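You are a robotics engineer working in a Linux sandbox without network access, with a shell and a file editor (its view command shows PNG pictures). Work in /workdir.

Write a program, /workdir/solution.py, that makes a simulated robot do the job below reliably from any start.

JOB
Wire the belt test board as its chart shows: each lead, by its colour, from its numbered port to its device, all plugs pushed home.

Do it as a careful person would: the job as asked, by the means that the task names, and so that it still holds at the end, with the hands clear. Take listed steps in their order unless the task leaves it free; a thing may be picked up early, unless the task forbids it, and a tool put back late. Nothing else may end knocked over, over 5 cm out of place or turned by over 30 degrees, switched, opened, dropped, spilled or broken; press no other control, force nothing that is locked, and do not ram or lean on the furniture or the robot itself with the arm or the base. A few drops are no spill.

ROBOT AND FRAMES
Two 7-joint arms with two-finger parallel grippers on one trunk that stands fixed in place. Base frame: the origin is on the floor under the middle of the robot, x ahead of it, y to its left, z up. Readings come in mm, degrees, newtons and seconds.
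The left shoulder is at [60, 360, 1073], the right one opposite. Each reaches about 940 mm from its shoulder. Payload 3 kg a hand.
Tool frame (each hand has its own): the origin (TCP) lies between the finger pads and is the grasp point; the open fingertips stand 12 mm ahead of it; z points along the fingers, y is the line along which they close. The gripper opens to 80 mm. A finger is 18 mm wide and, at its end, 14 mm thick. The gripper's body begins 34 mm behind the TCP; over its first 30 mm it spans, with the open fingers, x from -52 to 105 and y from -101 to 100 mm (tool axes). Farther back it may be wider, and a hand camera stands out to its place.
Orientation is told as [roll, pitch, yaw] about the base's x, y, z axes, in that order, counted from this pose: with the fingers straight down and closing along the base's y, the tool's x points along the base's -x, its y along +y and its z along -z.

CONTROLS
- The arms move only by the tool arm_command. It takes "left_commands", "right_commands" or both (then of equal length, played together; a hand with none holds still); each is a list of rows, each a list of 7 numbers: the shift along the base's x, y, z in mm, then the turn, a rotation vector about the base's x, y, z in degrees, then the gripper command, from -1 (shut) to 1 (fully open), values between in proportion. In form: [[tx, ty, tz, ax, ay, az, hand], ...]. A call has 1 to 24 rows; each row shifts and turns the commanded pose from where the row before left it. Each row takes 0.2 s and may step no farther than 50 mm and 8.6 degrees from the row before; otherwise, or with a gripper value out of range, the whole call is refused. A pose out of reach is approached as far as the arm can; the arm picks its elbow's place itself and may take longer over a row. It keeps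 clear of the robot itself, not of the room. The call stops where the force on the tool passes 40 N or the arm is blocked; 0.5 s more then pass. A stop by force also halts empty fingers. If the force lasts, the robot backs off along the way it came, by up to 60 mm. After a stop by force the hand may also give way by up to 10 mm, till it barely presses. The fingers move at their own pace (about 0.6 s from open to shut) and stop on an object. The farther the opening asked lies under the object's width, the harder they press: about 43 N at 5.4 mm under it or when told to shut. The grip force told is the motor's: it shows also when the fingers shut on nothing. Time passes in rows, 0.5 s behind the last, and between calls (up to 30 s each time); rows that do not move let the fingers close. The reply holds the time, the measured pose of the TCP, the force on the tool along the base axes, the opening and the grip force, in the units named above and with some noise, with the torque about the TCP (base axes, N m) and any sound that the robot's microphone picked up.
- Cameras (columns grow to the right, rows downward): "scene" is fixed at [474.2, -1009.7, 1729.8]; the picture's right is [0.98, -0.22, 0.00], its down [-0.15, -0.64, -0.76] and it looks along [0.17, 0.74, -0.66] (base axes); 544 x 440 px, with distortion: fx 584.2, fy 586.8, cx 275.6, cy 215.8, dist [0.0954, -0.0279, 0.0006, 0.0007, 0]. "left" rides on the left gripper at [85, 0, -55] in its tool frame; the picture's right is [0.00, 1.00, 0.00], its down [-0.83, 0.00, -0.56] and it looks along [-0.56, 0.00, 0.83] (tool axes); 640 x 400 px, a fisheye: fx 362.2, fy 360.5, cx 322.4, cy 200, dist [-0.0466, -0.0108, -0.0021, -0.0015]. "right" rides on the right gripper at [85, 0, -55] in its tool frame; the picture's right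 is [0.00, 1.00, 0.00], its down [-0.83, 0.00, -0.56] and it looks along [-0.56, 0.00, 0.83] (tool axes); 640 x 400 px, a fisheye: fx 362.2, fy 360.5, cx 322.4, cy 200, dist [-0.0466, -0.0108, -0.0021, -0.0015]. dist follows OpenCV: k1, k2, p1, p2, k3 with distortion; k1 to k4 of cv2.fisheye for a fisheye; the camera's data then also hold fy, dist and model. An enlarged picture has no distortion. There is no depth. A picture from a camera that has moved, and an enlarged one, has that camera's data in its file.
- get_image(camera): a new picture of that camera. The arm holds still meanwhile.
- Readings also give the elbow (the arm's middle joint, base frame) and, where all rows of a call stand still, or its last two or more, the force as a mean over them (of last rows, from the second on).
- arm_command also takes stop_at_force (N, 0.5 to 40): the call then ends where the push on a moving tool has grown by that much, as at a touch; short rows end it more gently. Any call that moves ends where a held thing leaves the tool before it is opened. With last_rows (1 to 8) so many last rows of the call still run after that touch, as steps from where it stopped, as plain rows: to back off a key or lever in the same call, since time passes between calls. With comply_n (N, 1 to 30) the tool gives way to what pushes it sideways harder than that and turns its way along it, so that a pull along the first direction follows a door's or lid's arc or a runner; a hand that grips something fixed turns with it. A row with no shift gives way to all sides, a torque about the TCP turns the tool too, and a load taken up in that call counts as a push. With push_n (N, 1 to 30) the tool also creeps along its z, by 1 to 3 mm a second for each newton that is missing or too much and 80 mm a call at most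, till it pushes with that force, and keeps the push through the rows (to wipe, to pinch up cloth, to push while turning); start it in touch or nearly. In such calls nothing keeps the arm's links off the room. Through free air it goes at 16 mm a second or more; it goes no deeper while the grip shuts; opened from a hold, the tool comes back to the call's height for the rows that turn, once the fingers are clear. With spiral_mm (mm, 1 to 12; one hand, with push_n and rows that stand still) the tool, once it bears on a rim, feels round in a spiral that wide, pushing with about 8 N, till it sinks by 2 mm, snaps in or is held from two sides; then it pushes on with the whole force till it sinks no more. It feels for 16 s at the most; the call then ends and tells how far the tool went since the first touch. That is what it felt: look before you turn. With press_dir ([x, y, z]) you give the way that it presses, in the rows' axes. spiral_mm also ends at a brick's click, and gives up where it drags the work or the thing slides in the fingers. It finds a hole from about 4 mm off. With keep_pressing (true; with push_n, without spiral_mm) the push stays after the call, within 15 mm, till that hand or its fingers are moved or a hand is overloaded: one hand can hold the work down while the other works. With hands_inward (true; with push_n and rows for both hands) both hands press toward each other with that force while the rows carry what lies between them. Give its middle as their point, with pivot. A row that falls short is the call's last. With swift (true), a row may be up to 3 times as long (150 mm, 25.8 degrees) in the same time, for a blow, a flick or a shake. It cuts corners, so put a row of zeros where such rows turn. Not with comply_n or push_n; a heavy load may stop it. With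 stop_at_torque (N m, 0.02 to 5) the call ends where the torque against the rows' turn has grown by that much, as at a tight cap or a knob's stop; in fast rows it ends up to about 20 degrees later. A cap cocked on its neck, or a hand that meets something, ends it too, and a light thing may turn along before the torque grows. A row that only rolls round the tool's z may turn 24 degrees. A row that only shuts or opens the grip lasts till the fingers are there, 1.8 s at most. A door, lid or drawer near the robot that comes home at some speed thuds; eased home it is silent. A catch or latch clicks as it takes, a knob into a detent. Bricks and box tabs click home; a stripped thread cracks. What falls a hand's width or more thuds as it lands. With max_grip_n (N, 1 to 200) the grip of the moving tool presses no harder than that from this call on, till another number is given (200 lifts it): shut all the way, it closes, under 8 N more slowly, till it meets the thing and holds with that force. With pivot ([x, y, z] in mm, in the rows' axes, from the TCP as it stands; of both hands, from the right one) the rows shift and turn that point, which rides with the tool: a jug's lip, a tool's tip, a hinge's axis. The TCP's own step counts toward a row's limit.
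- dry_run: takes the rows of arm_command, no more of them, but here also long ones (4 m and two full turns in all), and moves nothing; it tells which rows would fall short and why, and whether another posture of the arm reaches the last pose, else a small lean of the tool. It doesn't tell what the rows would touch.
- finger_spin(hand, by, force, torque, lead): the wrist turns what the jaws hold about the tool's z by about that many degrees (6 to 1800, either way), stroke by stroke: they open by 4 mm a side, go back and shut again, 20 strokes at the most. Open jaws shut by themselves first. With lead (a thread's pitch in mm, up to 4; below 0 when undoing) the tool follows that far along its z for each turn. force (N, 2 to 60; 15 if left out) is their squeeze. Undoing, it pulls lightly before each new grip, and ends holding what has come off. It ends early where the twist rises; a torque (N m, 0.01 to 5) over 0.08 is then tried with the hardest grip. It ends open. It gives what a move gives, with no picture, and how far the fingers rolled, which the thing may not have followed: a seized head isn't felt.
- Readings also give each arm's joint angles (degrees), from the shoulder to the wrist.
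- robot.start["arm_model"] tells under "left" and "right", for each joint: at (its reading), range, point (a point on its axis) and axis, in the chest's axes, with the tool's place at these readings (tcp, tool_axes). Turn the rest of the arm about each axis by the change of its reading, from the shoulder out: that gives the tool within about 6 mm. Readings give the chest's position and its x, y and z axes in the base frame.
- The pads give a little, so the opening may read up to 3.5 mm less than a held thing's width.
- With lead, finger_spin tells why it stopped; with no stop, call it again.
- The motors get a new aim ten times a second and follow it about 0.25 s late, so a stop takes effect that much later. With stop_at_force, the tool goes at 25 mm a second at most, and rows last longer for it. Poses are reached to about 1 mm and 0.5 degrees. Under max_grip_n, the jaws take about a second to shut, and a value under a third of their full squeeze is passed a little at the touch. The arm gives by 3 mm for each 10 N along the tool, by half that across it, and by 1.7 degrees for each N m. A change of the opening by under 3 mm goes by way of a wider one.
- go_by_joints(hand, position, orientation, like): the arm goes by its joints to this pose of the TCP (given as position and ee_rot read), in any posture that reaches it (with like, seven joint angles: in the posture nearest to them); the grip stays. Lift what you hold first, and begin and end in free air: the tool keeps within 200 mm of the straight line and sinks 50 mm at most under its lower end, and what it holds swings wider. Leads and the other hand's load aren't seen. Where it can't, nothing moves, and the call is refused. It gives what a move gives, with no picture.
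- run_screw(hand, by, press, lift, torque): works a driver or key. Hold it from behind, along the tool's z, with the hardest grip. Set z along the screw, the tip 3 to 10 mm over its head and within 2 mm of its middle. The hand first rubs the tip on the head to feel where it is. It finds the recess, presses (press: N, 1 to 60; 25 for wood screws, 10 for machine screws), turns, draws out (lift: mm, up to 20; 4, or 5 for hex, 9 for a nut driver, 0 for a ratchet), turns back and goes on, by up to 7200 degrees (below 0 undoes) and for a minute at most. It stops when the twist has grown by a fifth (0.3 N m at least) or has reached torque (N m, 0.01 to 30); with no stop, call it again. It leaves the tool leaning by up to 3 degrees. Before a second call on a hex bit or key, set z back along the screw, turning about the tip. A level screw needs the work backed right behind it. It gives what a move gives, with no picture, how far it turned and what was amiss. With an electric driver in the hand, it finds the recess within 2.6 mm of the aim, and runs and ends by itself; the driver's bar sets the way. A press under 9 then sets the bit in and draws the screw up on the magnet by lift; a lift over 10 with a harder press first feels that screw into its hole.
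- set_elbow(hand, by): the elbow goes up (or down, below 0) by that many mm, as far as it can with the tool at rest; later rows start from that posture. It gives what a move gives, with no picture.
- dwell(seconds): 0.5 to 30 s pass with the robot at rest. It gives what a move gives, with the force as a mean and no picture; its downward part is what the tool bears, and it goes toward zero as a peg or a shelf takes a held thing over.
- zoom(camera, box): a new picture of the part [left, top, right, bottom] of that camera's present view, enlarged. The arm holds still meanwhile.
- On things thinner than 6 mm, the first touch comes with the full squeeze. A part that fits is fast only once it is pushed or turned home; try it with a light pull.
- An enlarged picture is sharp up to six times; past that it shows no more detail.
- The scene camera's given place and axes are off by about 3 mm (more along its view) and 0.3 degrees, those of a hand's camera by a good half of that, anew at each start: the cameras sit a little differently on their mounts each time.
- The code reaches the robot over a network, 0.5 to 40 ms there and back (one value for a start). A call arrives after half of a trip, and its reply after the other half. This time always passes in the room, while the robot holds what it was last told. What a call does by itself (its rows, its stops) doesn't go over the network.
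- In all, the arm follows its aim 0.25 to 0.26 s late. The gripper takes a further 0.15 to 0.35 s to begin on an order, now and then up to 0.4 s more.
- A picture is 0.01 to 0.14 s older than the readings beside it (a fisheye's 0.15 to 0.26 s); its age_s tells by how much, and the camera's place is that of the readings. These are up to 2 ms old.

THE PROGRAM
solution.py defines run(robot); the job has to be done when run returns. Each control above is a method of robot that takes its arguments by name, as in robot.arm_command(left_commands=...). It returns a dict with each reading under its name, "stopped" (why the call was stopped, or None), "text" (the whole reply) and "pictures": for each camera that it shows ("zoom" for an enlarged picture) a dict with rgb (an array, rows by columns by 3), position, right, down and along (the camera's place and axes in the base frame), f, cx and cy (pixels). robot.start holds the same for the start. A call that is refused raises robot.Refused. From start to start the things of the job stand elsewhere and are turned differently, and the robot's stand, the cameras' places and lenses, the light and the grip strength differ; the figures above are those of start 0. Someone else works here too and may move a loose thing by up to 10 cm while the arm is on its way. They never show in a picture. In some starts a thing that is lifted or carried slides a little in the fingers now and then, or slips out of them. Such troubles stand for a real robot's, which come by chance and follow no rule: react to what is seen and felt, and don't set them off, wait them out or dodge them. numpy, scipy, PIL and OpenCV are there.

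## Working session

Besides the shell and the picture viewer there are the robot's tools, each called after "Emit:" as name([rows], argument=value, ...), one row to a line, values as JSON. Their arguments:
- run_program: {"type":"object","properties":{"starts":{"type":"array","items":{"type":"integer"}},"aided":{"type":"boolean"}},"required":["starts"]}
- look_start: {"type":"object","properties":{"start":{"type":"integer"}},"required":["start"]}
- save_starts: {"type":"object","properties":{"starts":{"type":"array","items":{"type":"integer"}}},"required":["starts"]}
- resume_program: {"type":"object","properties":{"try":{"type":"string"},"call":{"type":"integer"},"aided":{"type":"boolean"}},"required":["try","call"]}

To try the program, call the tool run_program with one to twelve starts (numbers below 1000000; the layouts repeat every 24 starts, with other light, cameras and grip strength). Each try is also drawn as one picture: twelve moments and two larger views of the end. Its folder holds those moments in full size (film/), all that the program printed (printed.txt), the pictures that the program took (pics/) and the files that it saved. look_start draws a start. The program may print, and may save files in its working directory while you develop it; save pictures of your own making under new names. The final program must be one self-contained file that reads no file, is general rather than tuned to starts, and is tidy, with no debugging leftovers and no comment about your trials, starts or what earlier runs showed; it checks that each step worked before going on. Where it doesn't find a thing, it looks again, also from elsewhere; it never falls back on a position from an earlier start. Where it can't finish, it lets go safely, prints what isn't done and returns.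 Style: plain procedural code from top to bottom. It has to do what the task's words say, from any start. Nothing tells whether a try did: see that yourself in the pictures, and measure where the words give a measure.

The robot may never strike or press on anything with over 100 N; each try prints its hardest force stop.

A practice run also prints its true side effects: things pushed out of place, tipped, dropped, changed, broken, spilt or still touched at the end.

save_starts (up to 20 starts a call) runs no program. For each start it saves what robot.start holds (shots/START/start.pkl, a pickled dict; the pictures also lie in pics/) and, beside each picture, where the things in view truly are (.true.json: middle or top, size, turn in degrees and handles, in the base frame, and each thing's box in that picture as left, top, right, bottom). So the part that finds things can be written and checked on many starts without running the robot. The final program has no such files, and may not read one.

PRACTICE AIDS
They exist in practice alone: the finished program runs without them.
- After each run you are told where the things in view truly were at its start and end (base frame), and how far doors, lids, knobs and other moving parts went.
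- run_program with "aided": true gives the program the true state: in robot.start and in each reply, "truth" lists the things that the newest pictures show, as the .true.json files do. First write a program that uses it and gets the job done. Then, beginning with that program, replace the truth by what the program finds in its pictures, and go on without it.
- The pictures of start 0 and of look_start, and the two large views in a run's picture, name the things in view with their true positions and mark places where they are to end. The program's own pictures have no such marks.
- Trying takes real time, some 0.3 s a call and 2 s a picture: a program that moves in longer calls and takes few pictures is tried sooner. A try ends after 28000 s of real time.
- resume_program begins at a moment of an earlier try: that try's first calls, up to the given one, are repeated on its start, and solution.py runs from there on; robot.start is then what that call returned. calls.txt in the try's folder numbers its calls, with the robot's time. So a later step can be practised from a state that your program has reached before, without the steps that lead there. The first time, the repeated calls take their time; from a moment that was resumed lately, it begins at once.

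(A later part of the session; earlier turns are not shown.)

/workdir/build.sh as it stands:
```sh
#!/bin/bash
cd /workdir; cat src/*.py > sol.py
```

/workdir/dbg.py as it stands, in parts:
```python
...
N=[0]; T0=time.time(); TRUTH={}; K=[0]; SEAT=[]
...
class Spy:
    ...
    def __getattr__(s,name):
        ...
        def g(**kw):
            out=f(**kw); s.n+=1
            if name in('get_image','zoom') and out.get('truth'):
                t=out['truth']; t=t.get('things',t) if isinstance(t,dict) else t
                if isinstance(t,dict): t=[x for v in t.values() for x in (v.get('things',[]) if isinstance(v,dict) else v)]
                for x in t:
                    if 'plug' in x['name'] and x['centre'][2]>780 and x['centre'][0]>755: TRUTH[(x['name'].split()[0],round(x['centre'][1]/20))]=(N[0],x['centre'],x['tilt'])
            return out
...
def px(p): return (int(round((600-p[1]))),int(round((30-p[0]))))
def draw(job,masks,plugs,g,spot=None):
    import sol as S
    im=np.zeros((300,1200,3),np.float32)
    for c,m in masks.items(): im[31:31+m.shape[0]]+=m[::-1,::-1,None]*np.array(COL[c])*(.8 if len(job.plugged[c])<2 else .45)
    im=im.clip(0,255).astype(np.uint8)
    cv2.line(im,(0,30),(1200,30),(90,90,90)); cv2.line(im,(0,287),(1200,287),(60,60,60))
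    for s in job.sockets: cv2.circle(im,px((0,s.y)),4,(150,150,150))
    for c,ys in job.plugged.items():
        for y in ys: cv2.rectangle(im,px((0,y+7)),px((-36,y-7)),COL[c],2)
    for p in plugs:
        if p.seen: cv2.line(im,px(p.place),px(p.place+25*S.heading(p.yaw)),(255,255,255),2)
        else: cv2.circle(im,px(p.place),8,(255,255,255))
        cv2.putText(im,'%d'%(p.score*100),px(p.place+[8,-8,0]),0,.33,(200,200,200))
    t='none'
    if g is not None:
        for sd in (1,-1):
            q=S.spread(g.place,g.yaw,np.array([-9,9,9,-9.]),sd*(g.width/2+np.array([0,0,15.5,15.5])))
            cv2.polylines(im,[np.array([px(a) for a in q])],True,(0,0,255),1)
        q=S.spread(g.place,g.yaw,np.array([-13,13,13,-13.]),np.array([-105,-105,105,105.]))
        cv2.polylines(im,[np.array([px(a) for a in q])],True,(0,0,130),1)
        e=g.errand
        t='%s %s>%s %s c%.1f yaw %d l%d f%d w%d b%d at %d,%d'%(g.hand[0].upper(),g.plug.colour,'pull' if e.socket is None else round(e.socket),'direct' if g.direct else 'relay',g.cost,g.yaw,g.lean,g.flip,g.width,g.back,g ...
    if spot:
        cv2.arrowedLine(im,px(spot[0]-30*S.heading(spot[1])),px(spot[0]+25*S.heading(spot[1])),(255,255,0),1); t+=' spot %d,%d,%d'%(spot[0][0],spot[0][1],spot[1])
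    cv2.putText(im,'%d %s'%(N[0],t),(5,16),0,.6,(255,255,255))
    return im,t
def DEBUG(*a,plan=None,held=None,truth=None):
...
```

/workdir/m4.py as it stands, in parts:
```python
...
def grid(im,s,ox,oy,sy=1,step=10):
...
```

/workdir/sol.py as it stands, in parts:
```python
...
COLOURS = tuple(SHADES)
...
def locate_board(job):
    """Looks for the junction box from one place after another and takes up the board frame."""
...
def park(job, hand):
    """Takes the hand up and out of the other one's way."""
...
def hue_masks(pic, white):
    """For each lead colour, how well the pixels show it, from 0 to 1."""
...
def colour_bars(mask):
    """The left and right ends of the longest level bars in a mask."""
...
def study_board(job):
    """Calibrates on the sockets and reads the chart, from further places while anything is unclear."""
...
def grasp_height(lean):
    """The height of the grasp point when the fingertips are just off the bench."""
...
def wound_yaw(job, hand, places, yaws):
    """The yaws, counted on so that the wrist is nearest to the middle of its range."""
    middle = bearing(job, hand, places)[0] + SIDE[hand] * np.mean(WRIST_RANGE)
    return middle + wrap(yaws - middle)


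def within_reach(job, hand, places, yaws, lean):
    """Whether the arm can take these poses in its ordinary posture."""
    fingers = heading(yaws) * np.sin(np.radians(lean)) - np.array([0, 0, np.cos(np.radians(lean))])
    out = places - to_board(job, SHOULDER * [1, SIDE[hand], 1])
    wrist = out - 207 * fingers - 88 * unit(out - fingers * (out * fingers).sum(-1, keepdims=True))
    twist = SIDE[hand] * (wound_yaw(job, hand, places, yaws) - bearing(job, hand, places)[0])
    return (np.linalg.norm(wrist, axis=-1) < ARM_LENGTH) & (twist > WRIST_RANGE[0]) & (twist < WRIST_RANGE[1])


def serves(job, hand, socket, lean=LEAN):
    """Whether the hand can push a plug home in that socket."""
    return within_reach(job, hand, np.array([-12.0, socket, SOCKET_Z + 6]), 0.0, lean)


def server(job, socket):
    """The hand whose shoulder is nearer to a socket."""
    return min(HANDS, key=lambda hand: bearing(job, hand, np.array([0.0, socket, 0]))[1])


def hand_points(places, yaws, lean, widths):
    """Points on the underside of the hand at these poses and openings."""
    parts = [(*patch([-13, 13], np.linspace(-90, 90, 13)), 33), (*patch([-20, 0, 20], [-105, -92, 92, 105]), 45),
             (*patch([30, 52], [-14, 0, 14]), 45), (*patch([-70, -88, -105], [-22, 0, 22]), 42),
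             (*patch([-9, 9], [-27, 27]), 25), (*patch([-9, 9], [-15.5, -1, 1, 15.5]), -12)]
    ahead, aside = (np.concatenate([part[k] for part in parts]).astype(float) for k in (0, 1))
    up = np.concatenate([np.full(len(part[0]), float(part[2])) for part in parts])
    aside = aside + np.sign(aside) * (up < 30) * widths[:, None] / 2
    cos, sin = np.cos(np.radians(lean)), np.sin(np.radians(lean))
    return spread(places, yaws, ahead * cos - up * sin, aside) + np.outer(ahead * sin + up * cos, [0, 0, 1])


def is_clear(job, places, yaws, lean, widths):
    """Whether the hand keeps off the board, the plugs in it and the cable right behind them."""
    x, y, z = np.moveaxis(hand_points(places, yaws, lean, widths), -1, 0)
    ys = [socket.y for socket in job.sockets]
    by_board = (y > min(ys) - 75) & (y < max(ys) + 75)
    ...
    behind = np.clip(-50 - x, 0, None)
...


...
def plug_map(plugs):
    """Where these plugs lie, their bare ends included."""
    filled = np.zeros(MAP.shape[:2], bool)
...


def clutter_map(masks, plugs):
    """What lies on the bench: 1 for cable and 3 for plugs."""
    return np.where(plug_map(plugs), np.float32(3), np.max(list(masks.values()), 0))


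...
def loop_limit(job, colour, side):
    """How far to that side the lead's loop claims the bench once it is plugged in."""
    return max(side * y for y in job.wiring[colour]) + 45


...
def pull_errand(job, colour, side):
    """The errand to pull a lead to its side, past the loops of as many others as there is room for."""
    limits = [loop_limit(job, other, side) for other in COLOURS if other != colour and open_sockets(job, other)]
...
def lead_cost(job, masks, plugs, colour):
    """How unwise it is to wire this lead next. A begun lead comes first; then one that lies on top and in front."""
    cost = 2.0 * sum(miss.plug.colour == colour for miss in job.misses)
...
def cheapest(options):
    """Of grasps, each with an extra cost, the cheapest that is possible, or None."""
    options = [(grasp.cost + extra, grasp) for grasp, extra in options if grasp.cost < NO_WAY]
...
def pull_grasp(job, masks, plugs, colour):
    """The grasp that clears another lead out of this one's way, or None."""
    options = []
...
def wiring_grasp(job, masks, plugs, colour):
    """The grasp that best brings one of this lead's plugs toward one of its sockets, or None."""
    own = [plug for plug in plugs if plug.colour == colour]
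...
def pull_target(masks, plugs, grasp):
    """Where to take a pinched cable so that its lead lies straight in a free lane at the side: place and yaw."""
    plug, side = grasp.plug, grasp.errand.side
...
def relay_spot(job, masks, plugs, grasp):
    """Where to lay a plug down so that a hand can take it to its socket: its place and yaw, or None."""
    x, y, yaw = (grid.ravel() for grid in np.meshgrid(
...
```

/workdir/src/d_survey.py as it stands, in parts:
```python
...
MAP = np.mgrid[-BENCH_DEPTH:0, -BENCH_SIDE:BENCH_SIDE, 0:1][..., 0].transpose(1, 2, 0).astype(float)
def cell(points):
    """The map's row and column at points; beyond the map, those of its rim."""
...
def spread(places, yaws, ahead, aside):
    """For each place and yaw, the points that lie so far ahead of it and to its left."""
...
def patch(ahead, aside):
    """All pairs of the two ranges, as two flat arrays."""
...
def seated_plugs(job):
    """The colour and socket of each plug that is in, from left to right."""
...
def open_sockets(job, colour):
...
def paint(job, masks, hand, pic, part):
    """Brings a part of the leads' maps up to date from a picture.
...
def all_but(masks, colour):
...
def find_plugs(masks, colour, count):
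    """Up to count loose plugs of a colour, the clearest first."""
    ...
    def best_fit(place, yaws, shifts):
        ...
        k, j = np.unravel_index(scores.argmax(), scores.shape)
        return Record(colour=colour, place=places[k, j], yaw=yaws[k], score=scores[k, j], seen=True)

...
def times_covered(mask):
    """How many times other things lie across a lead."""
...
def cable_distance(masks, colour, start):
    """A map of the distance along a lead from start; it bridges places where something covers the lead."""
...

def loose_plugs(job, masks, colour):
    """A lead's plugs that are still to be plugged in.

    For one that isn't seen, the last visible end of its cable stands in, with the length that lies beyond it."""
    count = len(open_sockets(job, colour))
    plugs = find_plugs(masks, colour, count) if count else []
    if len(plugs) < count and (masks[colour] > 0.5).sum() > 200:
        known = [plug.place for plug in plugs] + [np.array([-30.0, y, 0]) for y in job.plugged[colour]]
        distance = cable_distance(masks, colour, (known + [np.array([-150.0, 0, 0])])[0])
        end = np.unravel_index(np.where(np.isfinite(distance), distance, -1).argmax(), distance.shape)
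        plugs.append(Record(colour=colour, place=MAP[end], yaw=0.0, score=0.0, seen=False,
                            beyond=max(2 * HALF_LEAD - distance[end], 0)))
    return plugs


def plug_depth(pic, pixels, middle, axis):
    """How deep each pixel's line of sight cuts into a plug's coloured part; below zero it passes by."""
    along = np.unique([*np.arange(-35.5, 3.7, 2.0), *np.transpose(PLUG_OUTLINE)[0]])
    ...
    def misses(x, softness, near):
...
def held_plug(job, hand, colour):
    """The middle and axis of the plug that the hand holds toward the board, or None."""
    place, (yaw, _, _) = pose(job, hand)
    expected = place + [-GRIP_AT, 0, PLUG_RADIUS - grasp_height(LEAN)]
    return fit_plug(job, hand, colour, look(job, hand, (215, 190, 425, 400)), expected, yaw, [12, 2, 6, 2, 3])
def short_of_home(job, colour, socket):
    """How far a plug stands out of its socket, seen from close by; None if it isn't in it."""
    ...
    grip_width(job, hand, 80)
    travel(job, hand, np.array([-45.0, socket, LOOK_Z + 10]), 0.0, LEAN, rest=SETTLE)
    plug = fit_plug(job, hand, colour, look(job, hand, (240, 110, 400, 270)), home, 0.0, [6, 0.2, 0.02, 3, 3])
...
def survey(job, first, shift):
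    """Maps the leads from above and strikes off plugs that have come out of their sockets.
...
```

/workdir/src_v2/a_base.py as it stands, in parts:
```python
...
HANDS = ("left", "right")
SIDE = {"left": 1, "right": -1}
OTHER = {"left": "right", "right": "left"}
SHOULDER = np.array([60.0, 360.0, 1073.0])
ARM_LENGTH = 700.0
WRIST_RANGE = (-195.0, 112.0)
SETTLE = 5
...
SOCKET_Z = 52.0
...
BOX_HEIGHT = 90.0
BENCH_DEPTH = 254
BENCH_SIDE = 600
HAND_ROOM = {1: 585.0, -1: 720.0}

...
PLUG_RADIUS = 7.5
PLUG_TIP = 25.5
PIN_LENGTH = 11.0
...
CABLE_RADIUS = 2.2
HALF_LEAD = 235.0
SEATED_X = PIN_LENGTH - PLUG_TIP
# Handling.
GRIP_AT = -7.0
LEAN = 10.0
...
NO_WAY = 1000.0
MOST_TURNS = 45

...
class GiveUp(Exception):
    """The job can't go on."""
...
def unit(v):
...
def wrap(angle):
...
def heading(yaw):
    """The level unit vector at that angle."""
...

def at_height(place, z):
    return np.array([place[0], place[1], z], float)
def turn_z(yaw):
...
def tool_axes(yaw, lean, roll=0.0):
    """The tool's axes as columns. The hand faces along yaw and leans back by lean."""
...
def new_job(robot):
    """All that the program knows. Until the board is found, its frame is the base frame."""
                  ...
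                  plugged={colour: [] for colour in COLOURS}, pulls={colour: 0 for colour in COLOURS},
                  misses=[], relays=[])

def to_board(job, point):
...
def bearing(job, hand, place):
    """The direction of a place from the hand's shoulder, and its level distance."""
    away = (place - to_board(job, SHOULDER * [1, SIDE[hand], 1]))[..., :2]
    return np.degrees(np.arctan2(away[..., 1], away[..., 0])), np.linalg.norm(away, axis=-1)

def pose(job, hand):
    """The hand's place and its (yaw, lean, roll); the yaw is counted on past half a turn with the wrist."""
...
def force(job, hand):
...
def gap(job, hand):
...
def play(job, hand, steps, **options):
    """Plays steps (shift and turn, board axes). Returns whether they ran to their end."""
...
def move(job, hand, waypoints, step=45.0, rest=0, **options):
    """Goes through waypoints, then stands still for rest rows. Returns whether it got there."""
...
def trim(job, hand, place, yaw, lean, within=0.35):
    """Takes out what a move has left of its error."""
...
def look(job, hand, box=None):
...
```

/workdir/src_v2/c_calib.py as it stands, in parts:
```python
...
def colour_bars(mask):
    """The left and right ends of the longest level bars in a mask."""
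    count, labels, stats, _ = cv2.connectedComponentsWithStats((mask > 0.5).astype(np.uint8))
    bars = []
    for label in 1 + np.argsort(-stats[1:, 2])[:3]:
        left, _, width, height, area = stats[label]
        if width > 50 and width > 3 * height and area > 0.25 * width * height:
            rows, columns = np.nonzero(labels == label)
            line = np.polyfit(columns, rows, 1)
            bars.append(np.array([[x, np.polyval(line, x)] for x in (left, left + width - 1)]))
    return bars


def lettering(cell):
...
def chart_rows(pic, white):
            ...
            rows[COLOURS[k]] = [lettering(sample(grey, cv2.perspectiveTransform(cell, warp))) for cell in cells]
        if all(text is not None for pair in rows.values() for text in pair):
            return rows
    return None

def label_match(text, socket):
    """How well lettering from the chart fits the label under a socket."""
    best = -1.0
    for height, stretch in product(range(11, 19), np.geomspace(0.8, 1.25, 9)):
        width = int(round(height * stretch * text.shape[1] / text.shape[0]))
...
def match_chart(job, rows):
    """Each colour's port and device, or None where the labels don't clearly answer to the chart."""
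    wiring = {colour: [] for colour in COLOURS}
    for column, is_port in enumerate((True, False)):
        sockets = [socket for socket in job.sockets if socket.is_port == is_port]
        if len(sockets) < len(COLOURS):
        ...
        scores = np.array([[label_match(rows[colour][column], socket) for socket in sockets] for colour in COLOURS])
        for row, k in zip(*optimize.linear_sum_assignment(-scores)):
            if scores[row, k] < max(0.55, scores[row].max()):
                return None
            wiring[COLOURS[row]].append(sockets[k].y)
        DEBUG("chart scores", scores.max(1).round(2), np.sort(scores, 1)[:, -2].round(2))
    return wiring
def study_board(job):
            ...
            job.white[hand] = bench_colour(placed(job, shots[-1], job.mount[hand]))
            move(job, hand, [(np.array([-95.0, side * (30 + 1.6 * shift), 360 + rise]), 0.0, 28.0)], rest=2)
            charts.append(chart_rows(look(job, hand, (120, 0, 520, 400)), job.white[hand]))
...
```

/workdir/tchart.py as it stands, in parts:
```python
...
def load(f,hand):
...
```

```bash
cd /workdir; cat > t8.py <<'EOF'
import sys,glob,json,numpy as np,cv2,os
sys.path.insert(0,'/workdir'); import sol as S
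from types import SimpleNamespace as R
out=[]
for f in ('runs/017_start3/pics/020_zoom.png','runs/017_start3/pics/038_zoom.png','runs/017_start11/pics/020_zoom.png','runs/017_start11/pics/039_zoom.png'):
    rgb=cv2.imread(f)[::-1,::-1,::-1].copy()
    w=np.median(rgb[30:80,250:400].reshape(-1,3),0); w=(w/w.mean()).astype('f')
    m=S.hue_masks(R(rgb=rgb),w); im=rgb[...,::-1]//2
    for c in m:
        im[m[c]>.5]=255
        print(c[0],[b.round().astype(int).tolist() for b in S.colour_bars(m[c])],end=' ')
    print()
    out.append(cv2.resize(im[180:500,60:500],None,fx=1.1,fy=1.1))
    hsv=cv2.cvtColor(rgb.astype('f')/w,cv2.COLOR_RGB2HSV)
    if '020' in f and 'start3' in f: print(hsv[395:412:2,260].round(2).tolist())
cv2.imwrite('v/a.png',np.hstack(out))
EOF
python3 t8.py
```

```text
o [[[194, 324], [339, 342]]] y [[[203, 255], [347, 267]]] g [[[199, 289], [342, 304]]] b [] p [] 
[[23.770000457763672, 0.10999999940395355, 68.70999908447266], [32.75, 0.07000000029802322, 107.55000305175781], [35.34000015258789, 0.07999999821186066, 130.4600067138672], [342.8900146484375, 0.03999999910593033, 158.33999633789062], [273.3599853515625, 0.2800000011920929, 119.25], [267.8999938964844, 0.5199999809265137, 109.2300033569336], [268.4599914550781, 0.5299999713897705, 109.2300033569336], [270.6199951171875, 0.23999999463558197, 125.26000213623047], [351.4100036621094, 0.03999999910593033, 163.32000732421875]]
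o [[[147, 328], [287, 346]]] y [[[156, 259], [296, 272]]] g [[[152, 294], [291, 309]]] b [] p [] 
o [[[167, 360], [339, 360]]] y [[[168, 278], [339, 279]]] g [[[168, 319], [339, 319]]] b [[[167, 401], [339, 402]]] p [[[166, 443], [339, 443]]] 
o [[[109, 358], [278, 357]]] y [[[110, 276], [278, 276]]] g [[[110, 317], [278, 316]]] b [[[108, 399], [278, 398]], [[496, 638], [639, 627]]] p [[[108, 440], [279, 439]]] 
```

View /workdir/v/a.png

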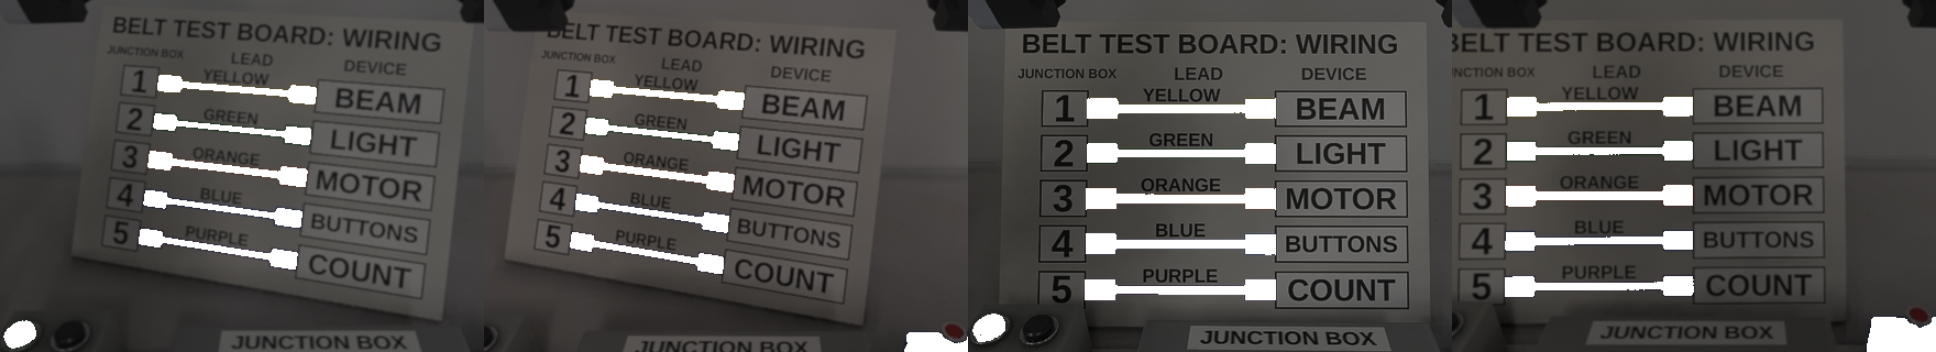

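```bash
cd /workdir; python3 - <<'EOF'
p='/workdir/src/c_calib.py'; s=open(p).read()
s=s.replace('''        left, _, width, height, area = stats[label]
        if width > 50 and width > 3 * height and area > 0.25 * width * height:
            rows, columns = np.nonzero(labels == label)
            line = np.polyfit(columns, rows, 1)
            bars.append(np.array([[x, np.polyval(line, x)] for x in (left, left + width - 1)]))
''','''        rows, columns = np.nonzero(labels == label)
        if np.ptp(columns) > 50:
            line = np.polyfit(columns, rows, 1)
            if abs(line[0]) < 0.6 and np.ptp(rows - np.polyval(line, columns)) < np.ptp(columns) / 4:
                bars.append(np.array([[x, np.polyval(line, x)] for x in (columns.min(), columns.max())]))
''')
s=s.replace("count, labels, stats, _ = cv2.connectedComponentsWithStats((mask > 0.5)","_, labels, stats, _ = cv2.connectedComponentsWithStats((mask > 0.5)")
s=s.replace('''        if all(text is not None for pair in rows.values() for text in pair):
            return rows
''','''        return rows
''')
s=s.replace('''    best = -1.0
    for height, stretch in product(range(11, 19)''','''    best = 0.0
    if text is None:
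        return best
    for height, stretch in product(range(11, 19)''')
s=s.replace('''    """Each colour's port and device, or None where the labels don't clearly answer to the chart."""
''','''    """Each colour's port and device, or None where the labels don't clearly answer to the chart.

    One hidden entry in a column is the socket that the others leave over."""
''')
s=s.replace('''        for row, k in zip(*optimize.linear_sum_assignment(-scores)):
            if scores[row, k] < max(0.55, scores[row].max()):
                return None
            wiring[COLOURS[row]].append(sockets[k].y)
''','''        order = optimize.linear_sum_assignment(-scores)[1]
        clear = scores[range(len(COLOURS)), order] >= np.maximum(scores.max(1), 0.6)
        if clear.sum() < len(COLOURS) - (len(sockets) == len(COLOURS)):
            return None
        for colour, k in zip(COLOURS, order):
            wiring[colour].append(sockets[k].y)
''')
s=s.replace("np.array([-95.0, side * (30 + 1.6 * shift), 360 + rise])","np.array([-95.0, side * (30 + 1.6 * shift), 370 + 1.5 * rise])")
open(p,'w').write(s)
EOF
./build.sh; python3 tchart.py runs/017_start{3,11,0,2,4,5,6,7,8,9,10,18} | cut -c1-9,60-; python3 ms.py v/a.png 3 .8 runs/017_start{0,8,10}/side.png
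```

```text
_start3 [{'o': [0, -345], 'y': [84, -175], 'g': [42, 335], 'b': [-42, 210], 'p': [-84, -255]}, {'o': [0, -345], 'y': [84, -175], 'g': [42, 335], 'b': [-42, 210], 'p': [-84, -255]}]
start11 [{'o': [0, -345], 'y': [84, -175], 'g': [42, 335], 'b': [-42, 210], 'p': [-84, -255]}, {'o': [0, -345], 'y': [84, -175], 'g': [42, 335], 'b': [-42, 210], 'p': [-84, -255]}]
_start0 [{'o': [0, -345], 'y': [84, -175], 'g': [42, 335], 'b': [-42, 210], 'p': [-84, -255]}, {'o': [0, -345], 'y': [84, -175], 'g': [42, 335], 'b': [-42, 210], 'p': [-84, -255]}]
_start2 [{'o': [0, -345], 'y': [84, -175], 'g': [42, 335], 'b': [-42, 210], 'p': [-84, -255]}, {'o': [0, -345], 'y': [84, -175], 'g': [42, 335], 'b': [-42, 210], 'p': [-84, -255]}]
_start4 [{'o': [0, -345], 'y': [84, -175], 'g': [42, 335], 'b': [-42, 210], 'p': [-84, -255]}, {'o': [0, -345], 'y': [84, -175], 'g': [42, 335], 'b': [-42, 210], 'p': [-84, -255]}]
_start5 [{'o': [0, -345], 'y': [84, -175], 'g': [42, 335], 'b': [-42, 210], 'p': [-84, -255]}, {'o': [0, -345], 'y': [84, -175], 'g': [42, 335], 'b': [-42, 210], 'p': [-84, -255]}]
_start6 [{'o': [0, -345], 'y': [84, -175], 'g': [42, 335], 'b': [-42, 210], 'p': [-84, -255]}, {'o': [0, -345], 'y': [84, -175], 'g': [42, 335], 'b': [-42, 210], 'p': [-84, -255]}]
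_start7 [{'o': [0, -345], 'y': [84, -175], 'g': [42, 335], 'b': [-42, 210], 'p': [-84, -255]}, {'o': [0, -345], 'y': [84, -175], 'g': [42, 335], 'b': [-42, 210], 'p': [-84, -255]}]
_start8 [{'o': [0, -345], 'y': [84, -175], 'g': [42, 335], 'b': [-42, 210], 'p': [-84, -255]}, {'o': [0, -345], 'y': [84, -175], 'g': [42, 335], 'b': [-42, 210], 'p': [-84, -255]}]
_start9 [{'o': [0, -345], 'y': [84, -175], 'g': [42, 335], 'b': [-42, 210], 'p': [-84, -255]}, {'o': [0, -345], 'y': [84, -175], 'g': [42, 335], 'b': [-42, 210], 'p': [-84, -255]}]
start10 [{'o': [0, -345], 'y': [84, -175], 'g': [42, 335], 'b': [-42, 210], 'p': [-84, -255]}, {'o': [0, -345], 'y': [84, -175], 'g': [42, 335], 'b': [-42, 210], 'p': [-84, -255]}]
start18 [{'o': [0, -345], 'y': [84, -175], 'g': [42, 335], 'b': [-42, 210], 'p': [-84, -255]}, {'o': [0, -345], 'y': [84, -175], 'g': [42, 335], 'b': [-42, 210], 'p': [-84, -255]}]
```

View /workdir/v/a.png

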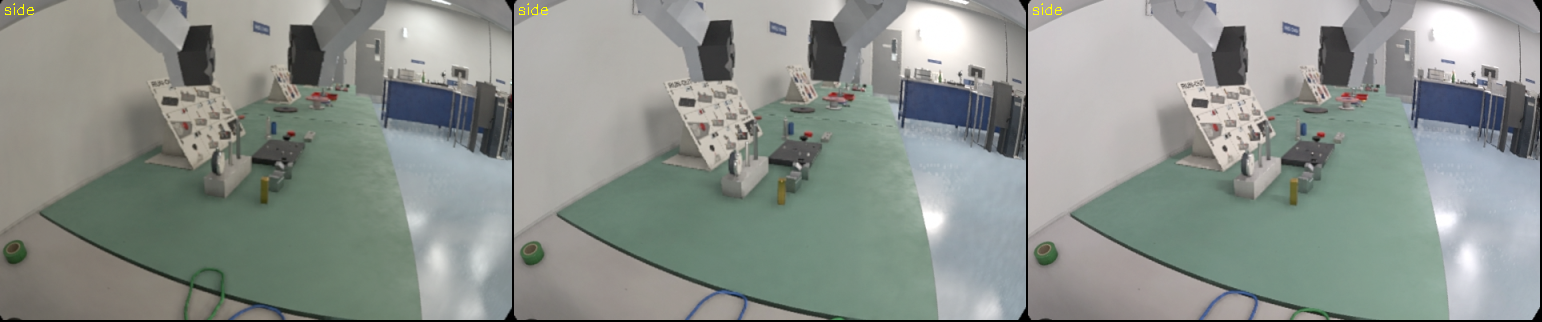

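```bash
cd /workdir; cat > src/e_plan.py <<'EOF'
# ---------------------------------------------------------------- where a hand can go

def wound_yaw(job, hand, places, yaws):
    """The yaws, counted on so that the wrist is nearest to the middle of its range."""
    middle = bearing(job, hand, places)[0] + SIDE[hand] * np.mean(WRIST_RANGE)
    return middle + wrap(yaws - middle)


def within_reach(job, hand, places, yaws, lean=LEAN):
    """Whether the arm can take these poses in its ordinary posture."""
    fingers = heading(yaws) * np.sin(np.radians(lean)) - np.array([0, 0, np.cos(np.radians(lean))])
    out = places - to_board(job, SHOULDER * [1, SIDE[hand], 1])
    wrist = out - 207 * fingers - 88 * unit(out - fingers * (out * fingers).sum(-1, keepdims=True))
    twist = SIDE[hand] * (wound_yaw(job, hand, places, yaws) - bearing(job, hand, places)[0])
    return (np.linalg.norm(wrist, axis=-1) < ARM_LENGTH) & (twist > WRIST_RANGE[0]) & (twist < WRIST_RANGE[1])


def serves(job, hand, socket, lean=LEAN):
    """Whether the hand can push a plug home in that socket."""
    return within_reach(job, hand, np.array([-12.0, socket, SOCKET_Z + 6]), 0.0, lean)


def server(job, socket):
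    """The hand whose shoulder is nearer to a socket."""
    return min(HANDS, key=lambda hand: bearing(job, hand, np.array([0.0, socket, 0]))[1])


def hand_points(places, yaws, widths):
    """Points on the underside of the hand at these poses and openings."""
    parts = [(*patch([-13, 13], np.linspace(-90, 90, 13)), 33), (*patch([-20, 0, 20], [-105, -92, 92, 105]), 45),
             (*patch([30, 52], [-14, 0, 14]), 45), (*patch([-70, -88, -105], [-22, 0, 22]), 42),
             (*patch([-9, 9], [-27, 27]), 25), (*patch([-9, 9], [-15.5, -1, 1, 15.5]), -12)]
    ahead, aside = (np.concatenate([part[k] for part in parts]).astype(float) for k in (0, 1))
    up = np.concatenate([np.full(len(part[0]), float(part[2])) for part in parts])
    aside = aside + np.sign(aside) * (up < 30) * np.reshape(widths, (-1, 1)) / 2
    cos, sin = np.cos(np.radians(LEAN)), np.sin(np.radians(LEAN))
    return spread(places, yaws, ahead * cos - up * sin, aside) + np.outer(ahead * sin + up * cos, [0, 0, 1])


def is_clear(job, places, yaws, widths=30.0):
    """Whether the hand keeps off the board, the plugs in it and the cable right behind them."""
    x, y, z = np.moveaxis(hand_points(places, yaws, widths), -1, 0)
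    ys = [socket.y for socket in job.sockets]
    beyond = np.maximum(min(ys) - y, y - max(ys))
    clash = (beyond < 55) & ((x > 25) | (x > -5) & (z < BOX_HEIGHT)) | (beyond < 75) & (x > -11) & (z < 8)
    clash |= (y > HAND_ROOM[1]) | (y < -HAND_ROOM[-1])
    behind = np.clip(-50 - x, 0, None)
    low = (behind < 40) & (z < SOCKET_Z + PLUG_RADIUS + 4 - 0.7 * behind)
    for _, socket in seated_plugs(job):
        clash |= low & (np.abs(y - socket) < PLUG_RADIUS + 6 + 0.4 * behind)
    return ~clash.any(1)


# ---------------------------------------------------------------- choosing a grasp

def plug_map(plugs):
    """Where these plugs lie, their bare ends included."""
    filled = np.zeros(MAP.shape[:2], bool)
    for plug in plugs:
        for along, radius in (((-24.0, PLUG_TIP - PIN_LENGTH), PLUG_RADIUS), ((0.0, PLUG_TIP), 4.0)):
            shape = patch(np.arange(*along, 0.5), np.arange(-radius, radius, 0.5))
            filled[cell(spread(plug.place, plug.yaw, *shape))] = True
    return filled


def clutter_map(masks, plugs):
    """What lies on the bench: 1 for cable and 3 for plugs."""
    return np.where(plug_map(plugs), np.float32(3), np.max(list(masks.values()), 0))


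def holds(plug, errand):
    """Where to hold a plug's body or cable for an errand: places, yaws and distances back from its middle."""
    back = np.array([] if errand.kind == "pull" else [GRIP_BACK, GRIP_BACK + 4, GRIP_BACK - 4])
    places, yaws = plug.place - back[:, None] * heading(plug.yaw), np.full(len(back), plug.yaw)
    points, distance = MAP[np.isfinite(plug.distance)], plug.distance[np.isfinite(plug.distance)]
    for along in {"pull": range(125, 256, 10), "first": range(38, 111, 9), "second": ()}[errand.kind]:
        ring = points[np.abs(distance - along) < 1.5]
        while len(ring):
            here = np.linalg.norm(ring - ring[0], axis=1) < 7
            near = (np.linalg.norm(points - ring[here].mean(0), axis=1) < 11) & (np.abs(distance - along) < 14)
            ring = ring[~here]
            if 50 < near.sum() < 185:
                offsets = points[near] - points[near].mean(0)
                line = np.linalg.svd(offsets, full_matrices=False)[2][0]
                line *= -np.sign((offsets @ line) @ distance[near]) or 1
                for turn in (0, 180) if errand.kind == "pull" else (0,):
                    places = np.vstack([places, points[near].mean(0)])
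                    yaws, back = np.append(yaws, direction(line) + turn), np.append(back, along)
    return places, yaws, back


def grasps(job, masks, plugs, plug, errand):
    """Ways to take hold of a plug or its cable, with what they cost in risk, as a record of arrays."""
    clutter = clutter_map(masks, plugs)
    places, yaws, back = holds(plug, errand)
    k, skew, shift = (grid.ravel() for grid in np.meshgrid(
        np.arange(len(back)), [0, 15, -15, 30, -30, 43, -43, 57, -57], [0, 3, -3, 8, -8, 17, -17]))
    on_body = back[k] < 20
    radius = np.where(on_body, PLUG_RADIUS, CABLE_RADIUS + 0.8)
    width = 2 * (10 * np.tan(np.radians(np.abs(skew))) + radius / np.cos(np.radians(skew)) + 4 + np.abs(shift))
    fits = (width <= 80) & ~(on_body & (np.abs(skew) > 45))
    k, skew, shift, on_body, width = (a[fits] for a in (k, skew, shift, on_body, width))
    yaw = yaws[k] + skew
    place = places[k] + shift[:, None] * heading(yaw + 90) + [0, 0, GRASP_Z]

    ahead, aside = patch(np.arange(-10.0, 11, 2.5), np.arange(-1.0, 17, 2.5))
    under = sum(clutter[cell(spread(place, yaw, ahead, side * (aside + width[:, None] / 2)))].sum(1)
                for side in (1, -1))
    ahead, aside = patch(np.arange(-9.0, 10, 3), np.linspace(-0.5, 0.5, 21))
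    between = cell(spread(place, yaw, ahead, aside * width[:, None]))
    own = np.abs(ndimage.minimum_filter(plug.distance, 5)[between] - back[k, None]) < 25 + np.abs(skew[:, None]) / 2
    own |= on_body[:, None] & ndimage.maximum_filter(plug_map([plug]), 3)[between]
    own &= ~plug_map([other for other in plugs if other is not plug])[between]
    caught = (clutter[between] * ~own).sum(1) * width / 40
    cost = 0.22 * under + 0.6 * caught + (skew / 25) ** 2 + np.abs(shift) / 9
    cost += np.clip(-place[:, 0] - (BENCH_DEPTH - 15), 0, None) + NO_WAY * ~is_clear(job, place, yaw, width)
    for miss in job.misses:
        if miss.plug.colour == plug.colour:
            apart = np.linalg.norm(place - miss.place, axis=1)
            cost += 2.0 * ((np.abs(wrap(yaw - miss.yaw)) < 25) & (apart < 14))
            cost += 2.5 * ((apart < 35) & (on_body == miss.on_body))
    return Record(place=place, yaw=yaw, width=width, back=back[k], on_body=on_body, cost=cost)


def pull_facing(plugs, plug, places, yaws, side):
    """The hand's yaw at the end of a pull to that side, with the lead's plugs trailing straight behind it."""
    trailing = np.mean([other.place for other in plugs if other.colour == plug.colour], 0) - places
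    return yaws + wrap(-90.0 * side - direction(trailing))


def best_grasp(job, ways, plugs, plug, errand, hand):
    """The hand's cheapest grasp for an errand. A direct grasp takes a plug to its socket without laying it down."""
    yaw = wound_yaw(job, hand, ways.place, ways.yaw)
    if errand.kind == "pull":
        direct = np.zeros(len(yaw), bool)
        facing = pull_facing(plugs, plug, ways.place, yaw, errand.side)
        cost = np.abs(ways.back - HALF_LEAD) / 25 + np.clip(np.abs(facing) - 95, 0, None) / 5
    else:
        direct = ways.on_body & serves(job, hand, errand.socket)
        cost = np.where(ways.on_body, np.abs(ways.back - GRIP_BACK) / 5, ways.back / 45)
        cost += np.where(direct, 0, RELAY_COST) + np.clip(np.abs(yaw) - 110, 0, None) / 40
    cost += ways.cost + NO_WAY * ~within_reach(job, hand, ways.place, yaw)
    if not len(cost):
        return Record(cost=NO_WAY)
    k = cost.argmin()
    return Record(cost=cost[k], plug=plug, errand=errand, hand=hand, direct=direct[k], place=ways.place[k],
                  yaw=yaw[k], width=ways.width[k], back=ways.back[k], on_body=ways.on_body[k])


# ---------------------------------------------------------------- choosing where things go

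def crowding(masks, plugs, colour, spots, yaws):
    """The cost of laying a plug at these spots, from the other leads that lie there."""
    clutter = clutter_map({**masks, colour: 0 * masks[colour]}, [plug for plug in plugs if plug.colour != colour])
    around = spread(spots, yaws, *patch([-18.0, 4.0], [-16.0, 0, 16]))
    return 45 * cv2.GaussianBlur(clutter, (0, 0), 10)[cell(around)].mean(1)


def used_before(job, colour, spots):
    """How often a plug of that lead has been laid near these spots."""
    return sum(np.linalg.norm(spots - place, axis=1) < 35 for own, place in job.laid if own == colour)


def pushes_other(plugs, plug, hinges):
    """Whether the lead's other plug would be shoved away if its hinge were dragged to these places."""
    others = [other.place for other in plugs if other.colour == plug.colour and other is not plug]
    if not others:
        return np.ones(len(hinges), bool)
    way = plug.hinge + np.linspace(0, 1, 12)[:, None, None] * (hinges - plug.hinge)
    return np.linalg.norm((way - others[0])[..., :2], axis=-1).min(0) < 0.8 * np.linalg.norm(plug.hinge - others[0])


def tow_plan(job, masks, plugs, plug, hand, y, yaw):
    """How to tow a lead whose held plug is bound for y and yaw, so that its other plug comes to lie well.

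    With the held plug toward the board the lead folds to the side to which it bends of itself;
    otherwise it is laid out straight."""
    folded = yaw == 0
    x, span, side = (grid.ravel() for grid in np.meshgrid(
        np.arange(-175.0, -124, 10), np.arange(150.0, 461, 10), [1, -1] if folded else [-np.sign(yaw)]))
    spot = np.stack([x, y + side * span, np.full_like(x, GRASP_Z)], -1)
    rest = spot.copy()
    rest[:, 1] = y + side * np.maximum(span, 260)
    top = spot + HANG_BEHIND * heading(yaw) + [0, 0, TOW_Z - GRASP_Z]
    tops = [top + np.outer(side, [0, step, 0]) for step in (30, -70)]
    cost = np.abs(x + 150) / 40 + np.abs(span - (310 if folded else 440)) / 50 + 8.0 * (side != plug.side) * folded
    cost += crowding(masks, plugs, plug.colour, rest, 60.0 * side) + 2.0 * used_before(job, plug.colour, rest)
    cost += 3.0 * ~is_clear(job, rest, 60.0 * side)
    cost += NO_WAY * ~(within_reach(job, hand, tops[0], yaw, TOW_LEAN) & within_reach(job, hand, tops[1], yaw, TOW_LEAN)
                       & (np.abs(tops[0][:, 1]) < HAND_ROOM[1] - 110))
    k = cost.argmin()
    return Record(cost=cost[k], spot=rest[k], tops=[top[k] for top in tops])


def relay_spot(job, masks, plugs, grasp):
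    """Where to lay a plug down so that a hand can take it to its socket: its place and yaw, or None."""
    plug = grasp.plug
    x, y, yaw = (grid.ravel() for grid in np.meshgrid(
        np.arange(-208.0, -111, 12), np.arange(-432.0, 433, 16), np.arange(-105.0, 106, 15)))
    spot = np.stack([x, y, np.full_like(x, GRASP_Z)], -1)
    held = spot - grasp.back * heading(yaw)
    slack = np.array([8 + grasp.back / 5, 0, 0])
    good = within_reach(job, grasp.hand, held, yaw) & (held[:, 0] > 14 - BENCH_DEPTH)
    good &= np.any([serves(job, hand, grasp.errand.socket) & within_reach(job, hand, spot + slack, yaw - 15)
                    & within_reach(job, hand, spot + slack, yaw + 15) for hand in HANDS], 0)
    good[good] = is_clear(job, held[good], yaw[good])
    if not good.any():
        return None
    spot, yaw = spot[good], yaw[good]
    cost = np.abs(spot[:, 0] + 165) / 40 + np.abs(spot[:, 1] - grasp.errand.socket) / 300
    cost += sum(2.0 * ~is_clear(job, spot + slack, yaw + turn) for turn in (-20, 20))
    cost += crowding(masks, plugs, plug.colour, spot, yaw) + 2.0 * used_before(job, plug.colour, spot)
    hinge = spot - HALF_LEAD * heading(yaw)
    cost += np.clip(np.abs(hinge[:, 0] + 150) - 75, 0, None) / 15
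    for socket in job.plugged[plug.colour]:
        span = np.linalg.norm(hinge[:, :2] - [-50.0, socket], axis=1)
        cost += np.clip(span - 190, 0, None) / 15 + np.clip(150 - span, 0, None) / 60
        cost += np.clip(1.5 - np.abs(spot[:, 1] - socket) / 50, 0, None)
    if not job.plugged[plug.colour]:
        cost += np.linalg.norm(hinge - plug.hinge, axis=1) / 120 + 2.0 * pushes_other(plugs, plug, hinge)
    return spot[cost.argmin()], yaw[cost.argmin()]


def pull_target(masks, plugs, grasp):
    """Where to take a pinched cable so that its lead lies straight in a free lane at the side: place and yaw."""
    plug, side = grasp.plug, grasp.errand.side
    own = np.array([other.place for other in plugs if other.colour == plug.colour])
    others = all_but(masks, plug.colour) * (side * MAP[..., 1] > grasp.errand.limit - 30)
    lane = min(PULL_LANES, key=lambda x: others[np.abs(MAP[..., 0] - x) < 45].sum() / 8 + abs(x - own[:, 0].mean()))
    length = np.linalg.norm(own - grasp.place, axis=1).max()
    out = min(grasp.errand.limit + 30 + length, HAND_ROOM[side] - 110)
    aside = np.clip(plug.place[0] - own[:, 0].mean(), -22, 22) * (grasp.back < HALF_LEAD - 25)
    return np.array([lane + aside, side * out, GRASP_Z]), pull_facing(plugs, plug, grasp.place, grasp.yaw, side)


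# ---------------------------------------------------------------- choosing what to do

def loop_limit(job, colour, side):
    """How far to that side the lead's loop claims the bench once it is plugged in."""
    return max(side * y for y in job.wiring[colour]) + 45


def pull_errand(job, colour, side):
    """The errand to pull a lead to its side, past the loops of as many others as there is room for."""
    limits = [loop_limit(job, other, side) for other in COLOURS if other != colour and open_sockets(job, other)]
    limits = [limit for limit in limits if limit + HALF_LEAD + 140 < HAND_ROOM[side]]
    return Record(kind="pull", side=side, limit=max(limits)) if limits and job.pulls[colour] < 3 else None


def leads_in_way(job, masks, colour):
    """The untouched leads on which this one's loop would come to lie, each with the errand that clears it or None."""
    y = MAP[0, :, 1]
    claimed = (y < loop_limit(job, colour, 1) - 15) & (-y < loop_limit(job, colour, -1) - 15)
    found = {}
    for other in COLOURS:
        amount = (masks[other] > 0.5).sum(0)
        if other != colour and not job.plugged[other] and amount[claimed].sum() > 60:
            middle = y @ amount / amount.sum()
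            errand = abs(middle) > 170 and pull_errand(job, other, int(np.sign(middle)))
            found[other] = errand if errand and errand.limit >= loop_limit(job, colour, errand.side) else None
    return found


def lead_cost(job, masks, plugs, colour):
    """How unwise it is to wire this lead next. A begun lead comes first; then one that lies on top and in front."""
    cost = 2.0 * sum(miss.plug.colour == colour for miss in job.misses)
    if job.plugged[colour]:
        return cost - 60
    cost += 3.0 * min(times_covered(masks[colour]), 3) - 10.0 * (colour in [own for own, _ in job.laid[-1:]])
    cost += np.mean([plug.place[0] for plug in plugs if plug.colour == colour]) / 50
    return cost + sum(4 if errand else 30 for errand in leads_in_way(job, masks, colour).values())


def cheapest(options):
    """Of grasps, each with an extra cost, the cheapest that is possible, or None."""
    options = [(grasp.cost + extra, grasp) for grasp, extra in options if grasp.cost < NO_WAY]
    return min(options, key=lambda option: option[0])[1] if options else None


def pull_grasp(job, masks, plugs, colour):
    """The grasp that clears another lead out of this one's way, or None."""
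    errands = leads_in_way(job, masks, colour)
    options = []
    for plug in plugs:
        errand = errands.get(plug.colour)
        if errand:
            hand = "left" if errand.side > 0 else "right"
            options.append((best_grasp(job, grasps(job, masks, plugs, plug, errand), plugs, plug, errand, hand),
                            4 * times_covered(masks[plug.colour]) - errand.side * plug.hinge[1] / 100))
    return cheapest(options)


def folded_hinge(socket):
    """Where a lead's hinge lies when one plug is in that socket."""
    return np.array([[-HALF_LEAD, socket, 0.0]])


def wiring_grasp(job, masks, plugs, colour):
    """The grasp that best brings one of this lead's plugs toward one of its sockets, or None."""
    kind = "second" if job.plugged[colour] else "first"
    options = []
    for plug in (plug for plug in plugs if plug.colour == colour):
        ways = grasps(job, masks, plugs, plug, Record(kind=kind))
        for socket, hand in product(open_sockets(job, colour), HANDS):
            grasp = best_grasp(job, ways, plugs, plug, Record(kind=kind, socket=socket), hand)
            extra = 0.0
            if kind == "first" and grasp.cost < NO_WAY:
                taker = hand if serves(job, hand, socket) else OTHER[hand]
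                if not grasp.direct or pushes_other(plugs, plug, folded_hinge(socket))[0]:
                    extra = min(tow_plan(job, masks, plugs, plug, taker, socket, 0.0).cost, 9)
                else:
                    other = next(other for other in plugs if other.colour == colour and other is not plug)
                    extra = 4.0 * (abs(other.place[1] - socket) > 2 * HALF_LEAD - 40)
            options.append((grasp, extra))
    return cheapest(options)


def next_step(job, masks, plugs):
    """The lead to work on now and the grasp to make. Without a grasp, the begun lead has to be laid anew."""
    colours = [colour for colour in COLOURS
               if len(job.plugged[colour]) == 1 or any(plug.colour == colour for plug in plugs)]
    DEBUG("leads", {c[0]: round(float(lead_cost(job, masks, plugs, c)), 1) for c in colours})
    for colour in sorted(colours, key=lambda colour: lead_cost(job, masks, plugs, colour)):
        if job.plugged[colour]:
            grasp = wiring_grasp(job, masks, plugs, colour)
            return colour, grasp if grasp and grasp.cost < RELAY_COST * (not grasp.direct) + WORST_GRASP else None
        grasp = pull_grasp(job, masks, plugs, colour) or wiring_grasp(job, masks, plugs, colour)
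        if grasp:
            return grasp.plug.colour, grasp
    return None, None


EOF
cat > src/f_handle.py <<'EOF'
# ---------------------------------------------------------------- handling

def travel(job, hand, place, yaw, lean=LEAN, rest=0):
    """Takes the empty hand to a pose over the bench, rising first where it is low. Returns whether it got there."""
    now, (now_yaw, now_lean, _) = pose(job, hand)
    waypoints = [(at_height(now, LOOK_Z), now_yaw, now_lean)] if now[2] < LOOK_Z - 5 else []
    if not move(job, hand, waypoints + [(place, yaw, lean)], rest=rest):
        return False
    return np.linalg.norm(pose(job, hand)[0] - place) < 10


def grip_width(job, hand, width):
    """Sets the opening that the next rows ask for."""
    job.grip[hand] = float(np.clip(width / 40.0 - 1.0, -1.0, 1.0))


def set_gap(job, hand, width):
    grip_width(job, hand, width)
    play(job, hand, [np.zeros(6)])


def holds_plug(job, hand):
    return 11.5 < gap(job, hand) < 16


def look_closer(job, masks, plugs, grasp):
    """Plans the grasp anew from right above it. None if things are no longer as they were seen."""
    hand, plug = grasp.hand, grasp.plug
    grip_width(job, hand, grasp.width)
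    if not travel(job, hand, at_height(grasp.place, LOOK_Z), grasp.yaw, rest=2):
        return None
    offset = (MAP - grasp.place) @ turn_z(grasp.yaw)
    paint(job, masks, hand, look(job, hand), (np.abs(offset[..., 0] - 10) < 80) & (np.abs(offset[..., 1]) < 110))
    plugs[:] = [p for p in plugs if p.colour != plug.colour] + loose_plugs(job, masks, plug.colour)
    same = [p for p in plugs if p.colour == plug.colour and np.linalg.norm(p.place - plug.place) < 40]
    if not same:
        return None
    plug = min(same, key=lambda p: np.linalg.norm(p.place - plug.place))
    ways = grasps(job, masks, plugs, plug, grasp.errand)
    ways.cost += NO_WAY * (np.linalg.norm(ways.place - grasp.place, axis=1) > 45)
    closer = best_grasp(job, ways, plugs, plug, grasp.errand, hand)
    return closer if closer.cost < grasp.cost + 6 else None


def lower(job, hand, height):
    """Lowers the hand, slowly at the end, till it touches or is a little under that height. Returns what is left."""
    drop = pose(job, hand)[0][2] - height - 3.0
    count = int(max(1, np.ceil(drop / 3.0)))
    play(job, hand, [[0, 0, -drop / count, 0, 0, 0]] * count + [[0, 0, -1.0, 0, 0, 0]] * 6, stop_at_force=4.0)
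    return pose(job, hand)[0][2] - height


def take(job, grasp):
    """Goes down on the grasp and shuts the fingers. Returns whether they hold what was meant."""
    hand = grasp.hand
    over = grasp.place + [0, 0, 20]
    grip_width(job, hand, grasp.width)
    if not (move(job, hand, [(at_height(over, LOOK_Z), grasp.yaw, LEAN)])
            and move(job, hand, [(over, grasp.yaw, LEAN)], step=25.0)
            and trim(job, hand, over, grasp.yaw, LEAN, within=0.8)):
        return False
    short = lower(job, hand, GRASP_Z)
    DEBUG("lowered", round(short, 1), force(job, hand).round(1))
    if short > (7.0 if grasp.on_body else 3.5):
        return False
    play(job, hand, [[0, 0, 0.4 + 0.25 * max(force(job, hand)[2], 0), 0, 0, 0]])
    set_gap(job, hand, 0)
    DEBUG("shut", gap(job, hand), job.reading[hand + "_grip_force"], pose(job, hand)[0].round(1))
    return holds_plug(job, hand) if grasp.on_body else 0.8 < gap(job, hand) < 6


def take_seated(job, hand, socket, short=0.0):
    """Takes hold of a plug that stands in its socket, so far short of home. Returns whether the hand holds it."""
    place = np.array([SEATED_X - GRIP_BACK + 3 - short, socket, SOCKET_Z + GRASP_Z - PLUG_RADIUS])
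    park(job, OTHER[hand])
    grip_width(job, hand, 2 * PLUG_RADIUS + 11)
    if not (travel(job, hand, at_height(place, LOOK_Z), 0.0, rest=3)
            and move(job, hand, [(place + [0, 0, 22], 0.0, LEAN)], step=20.0)
            and trim(job, hand, place + [0, 0, 22], 0.0, LEAN)
            and move(job, hand, [(place, 0.0, LEAN)], step=3.0, stop_at_force=4.0)):
        return False
    set_gap(job, hand, 0)
    return holds_plug(job, hand)


def haul(job, hand, waypoints, step=25.0):
    """Takes what the hand holds through waypoints. Returns whether it came along freely."""
    held = gap(job, hand)
    arrived = move(job, hand, waypoints, step=step)
    DEBUG("carry", arrived, job.reading["stopped"], gap(job, hand), force(job, hand).round(1))
    return arrived and gap(job, hand) > max(0.5 * held, 0.8) and np.linalg.norm(force(job, hand)) < 8


def carry(job, hand, place, yaw):
    """Lifts what the hand holds and takes it along the board to a pose. It turns late, so that the lead trails."""
    now, (now_yaw, _, _) = pose(job, hand)
    run = place[1] - now[1]
    late = yaw + np.sign(run) * np.clip(np.sign(run) * (now_yaw - yaw), 0, 70)
    first = np.array([np.clip(now[0], -180, -140), now[1] + np.clip(run / 3, -60, 60), place[2]])
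    last = np.array([min(place[0], -110), place[1] - np.clip(run / 3, -50, 50), place[2]])
    return (haul(job, hand, [(now + [0, 0, 45], now_yaw, LEAN), (first, (3 * now_yaw + late) / 4, LEAN)])
            and haul(job, hand, [(last, late, LEAN), (place, yaw, LEAN)]))


def tow(job, hand, colour, plan, place, yaw, back=0.0):
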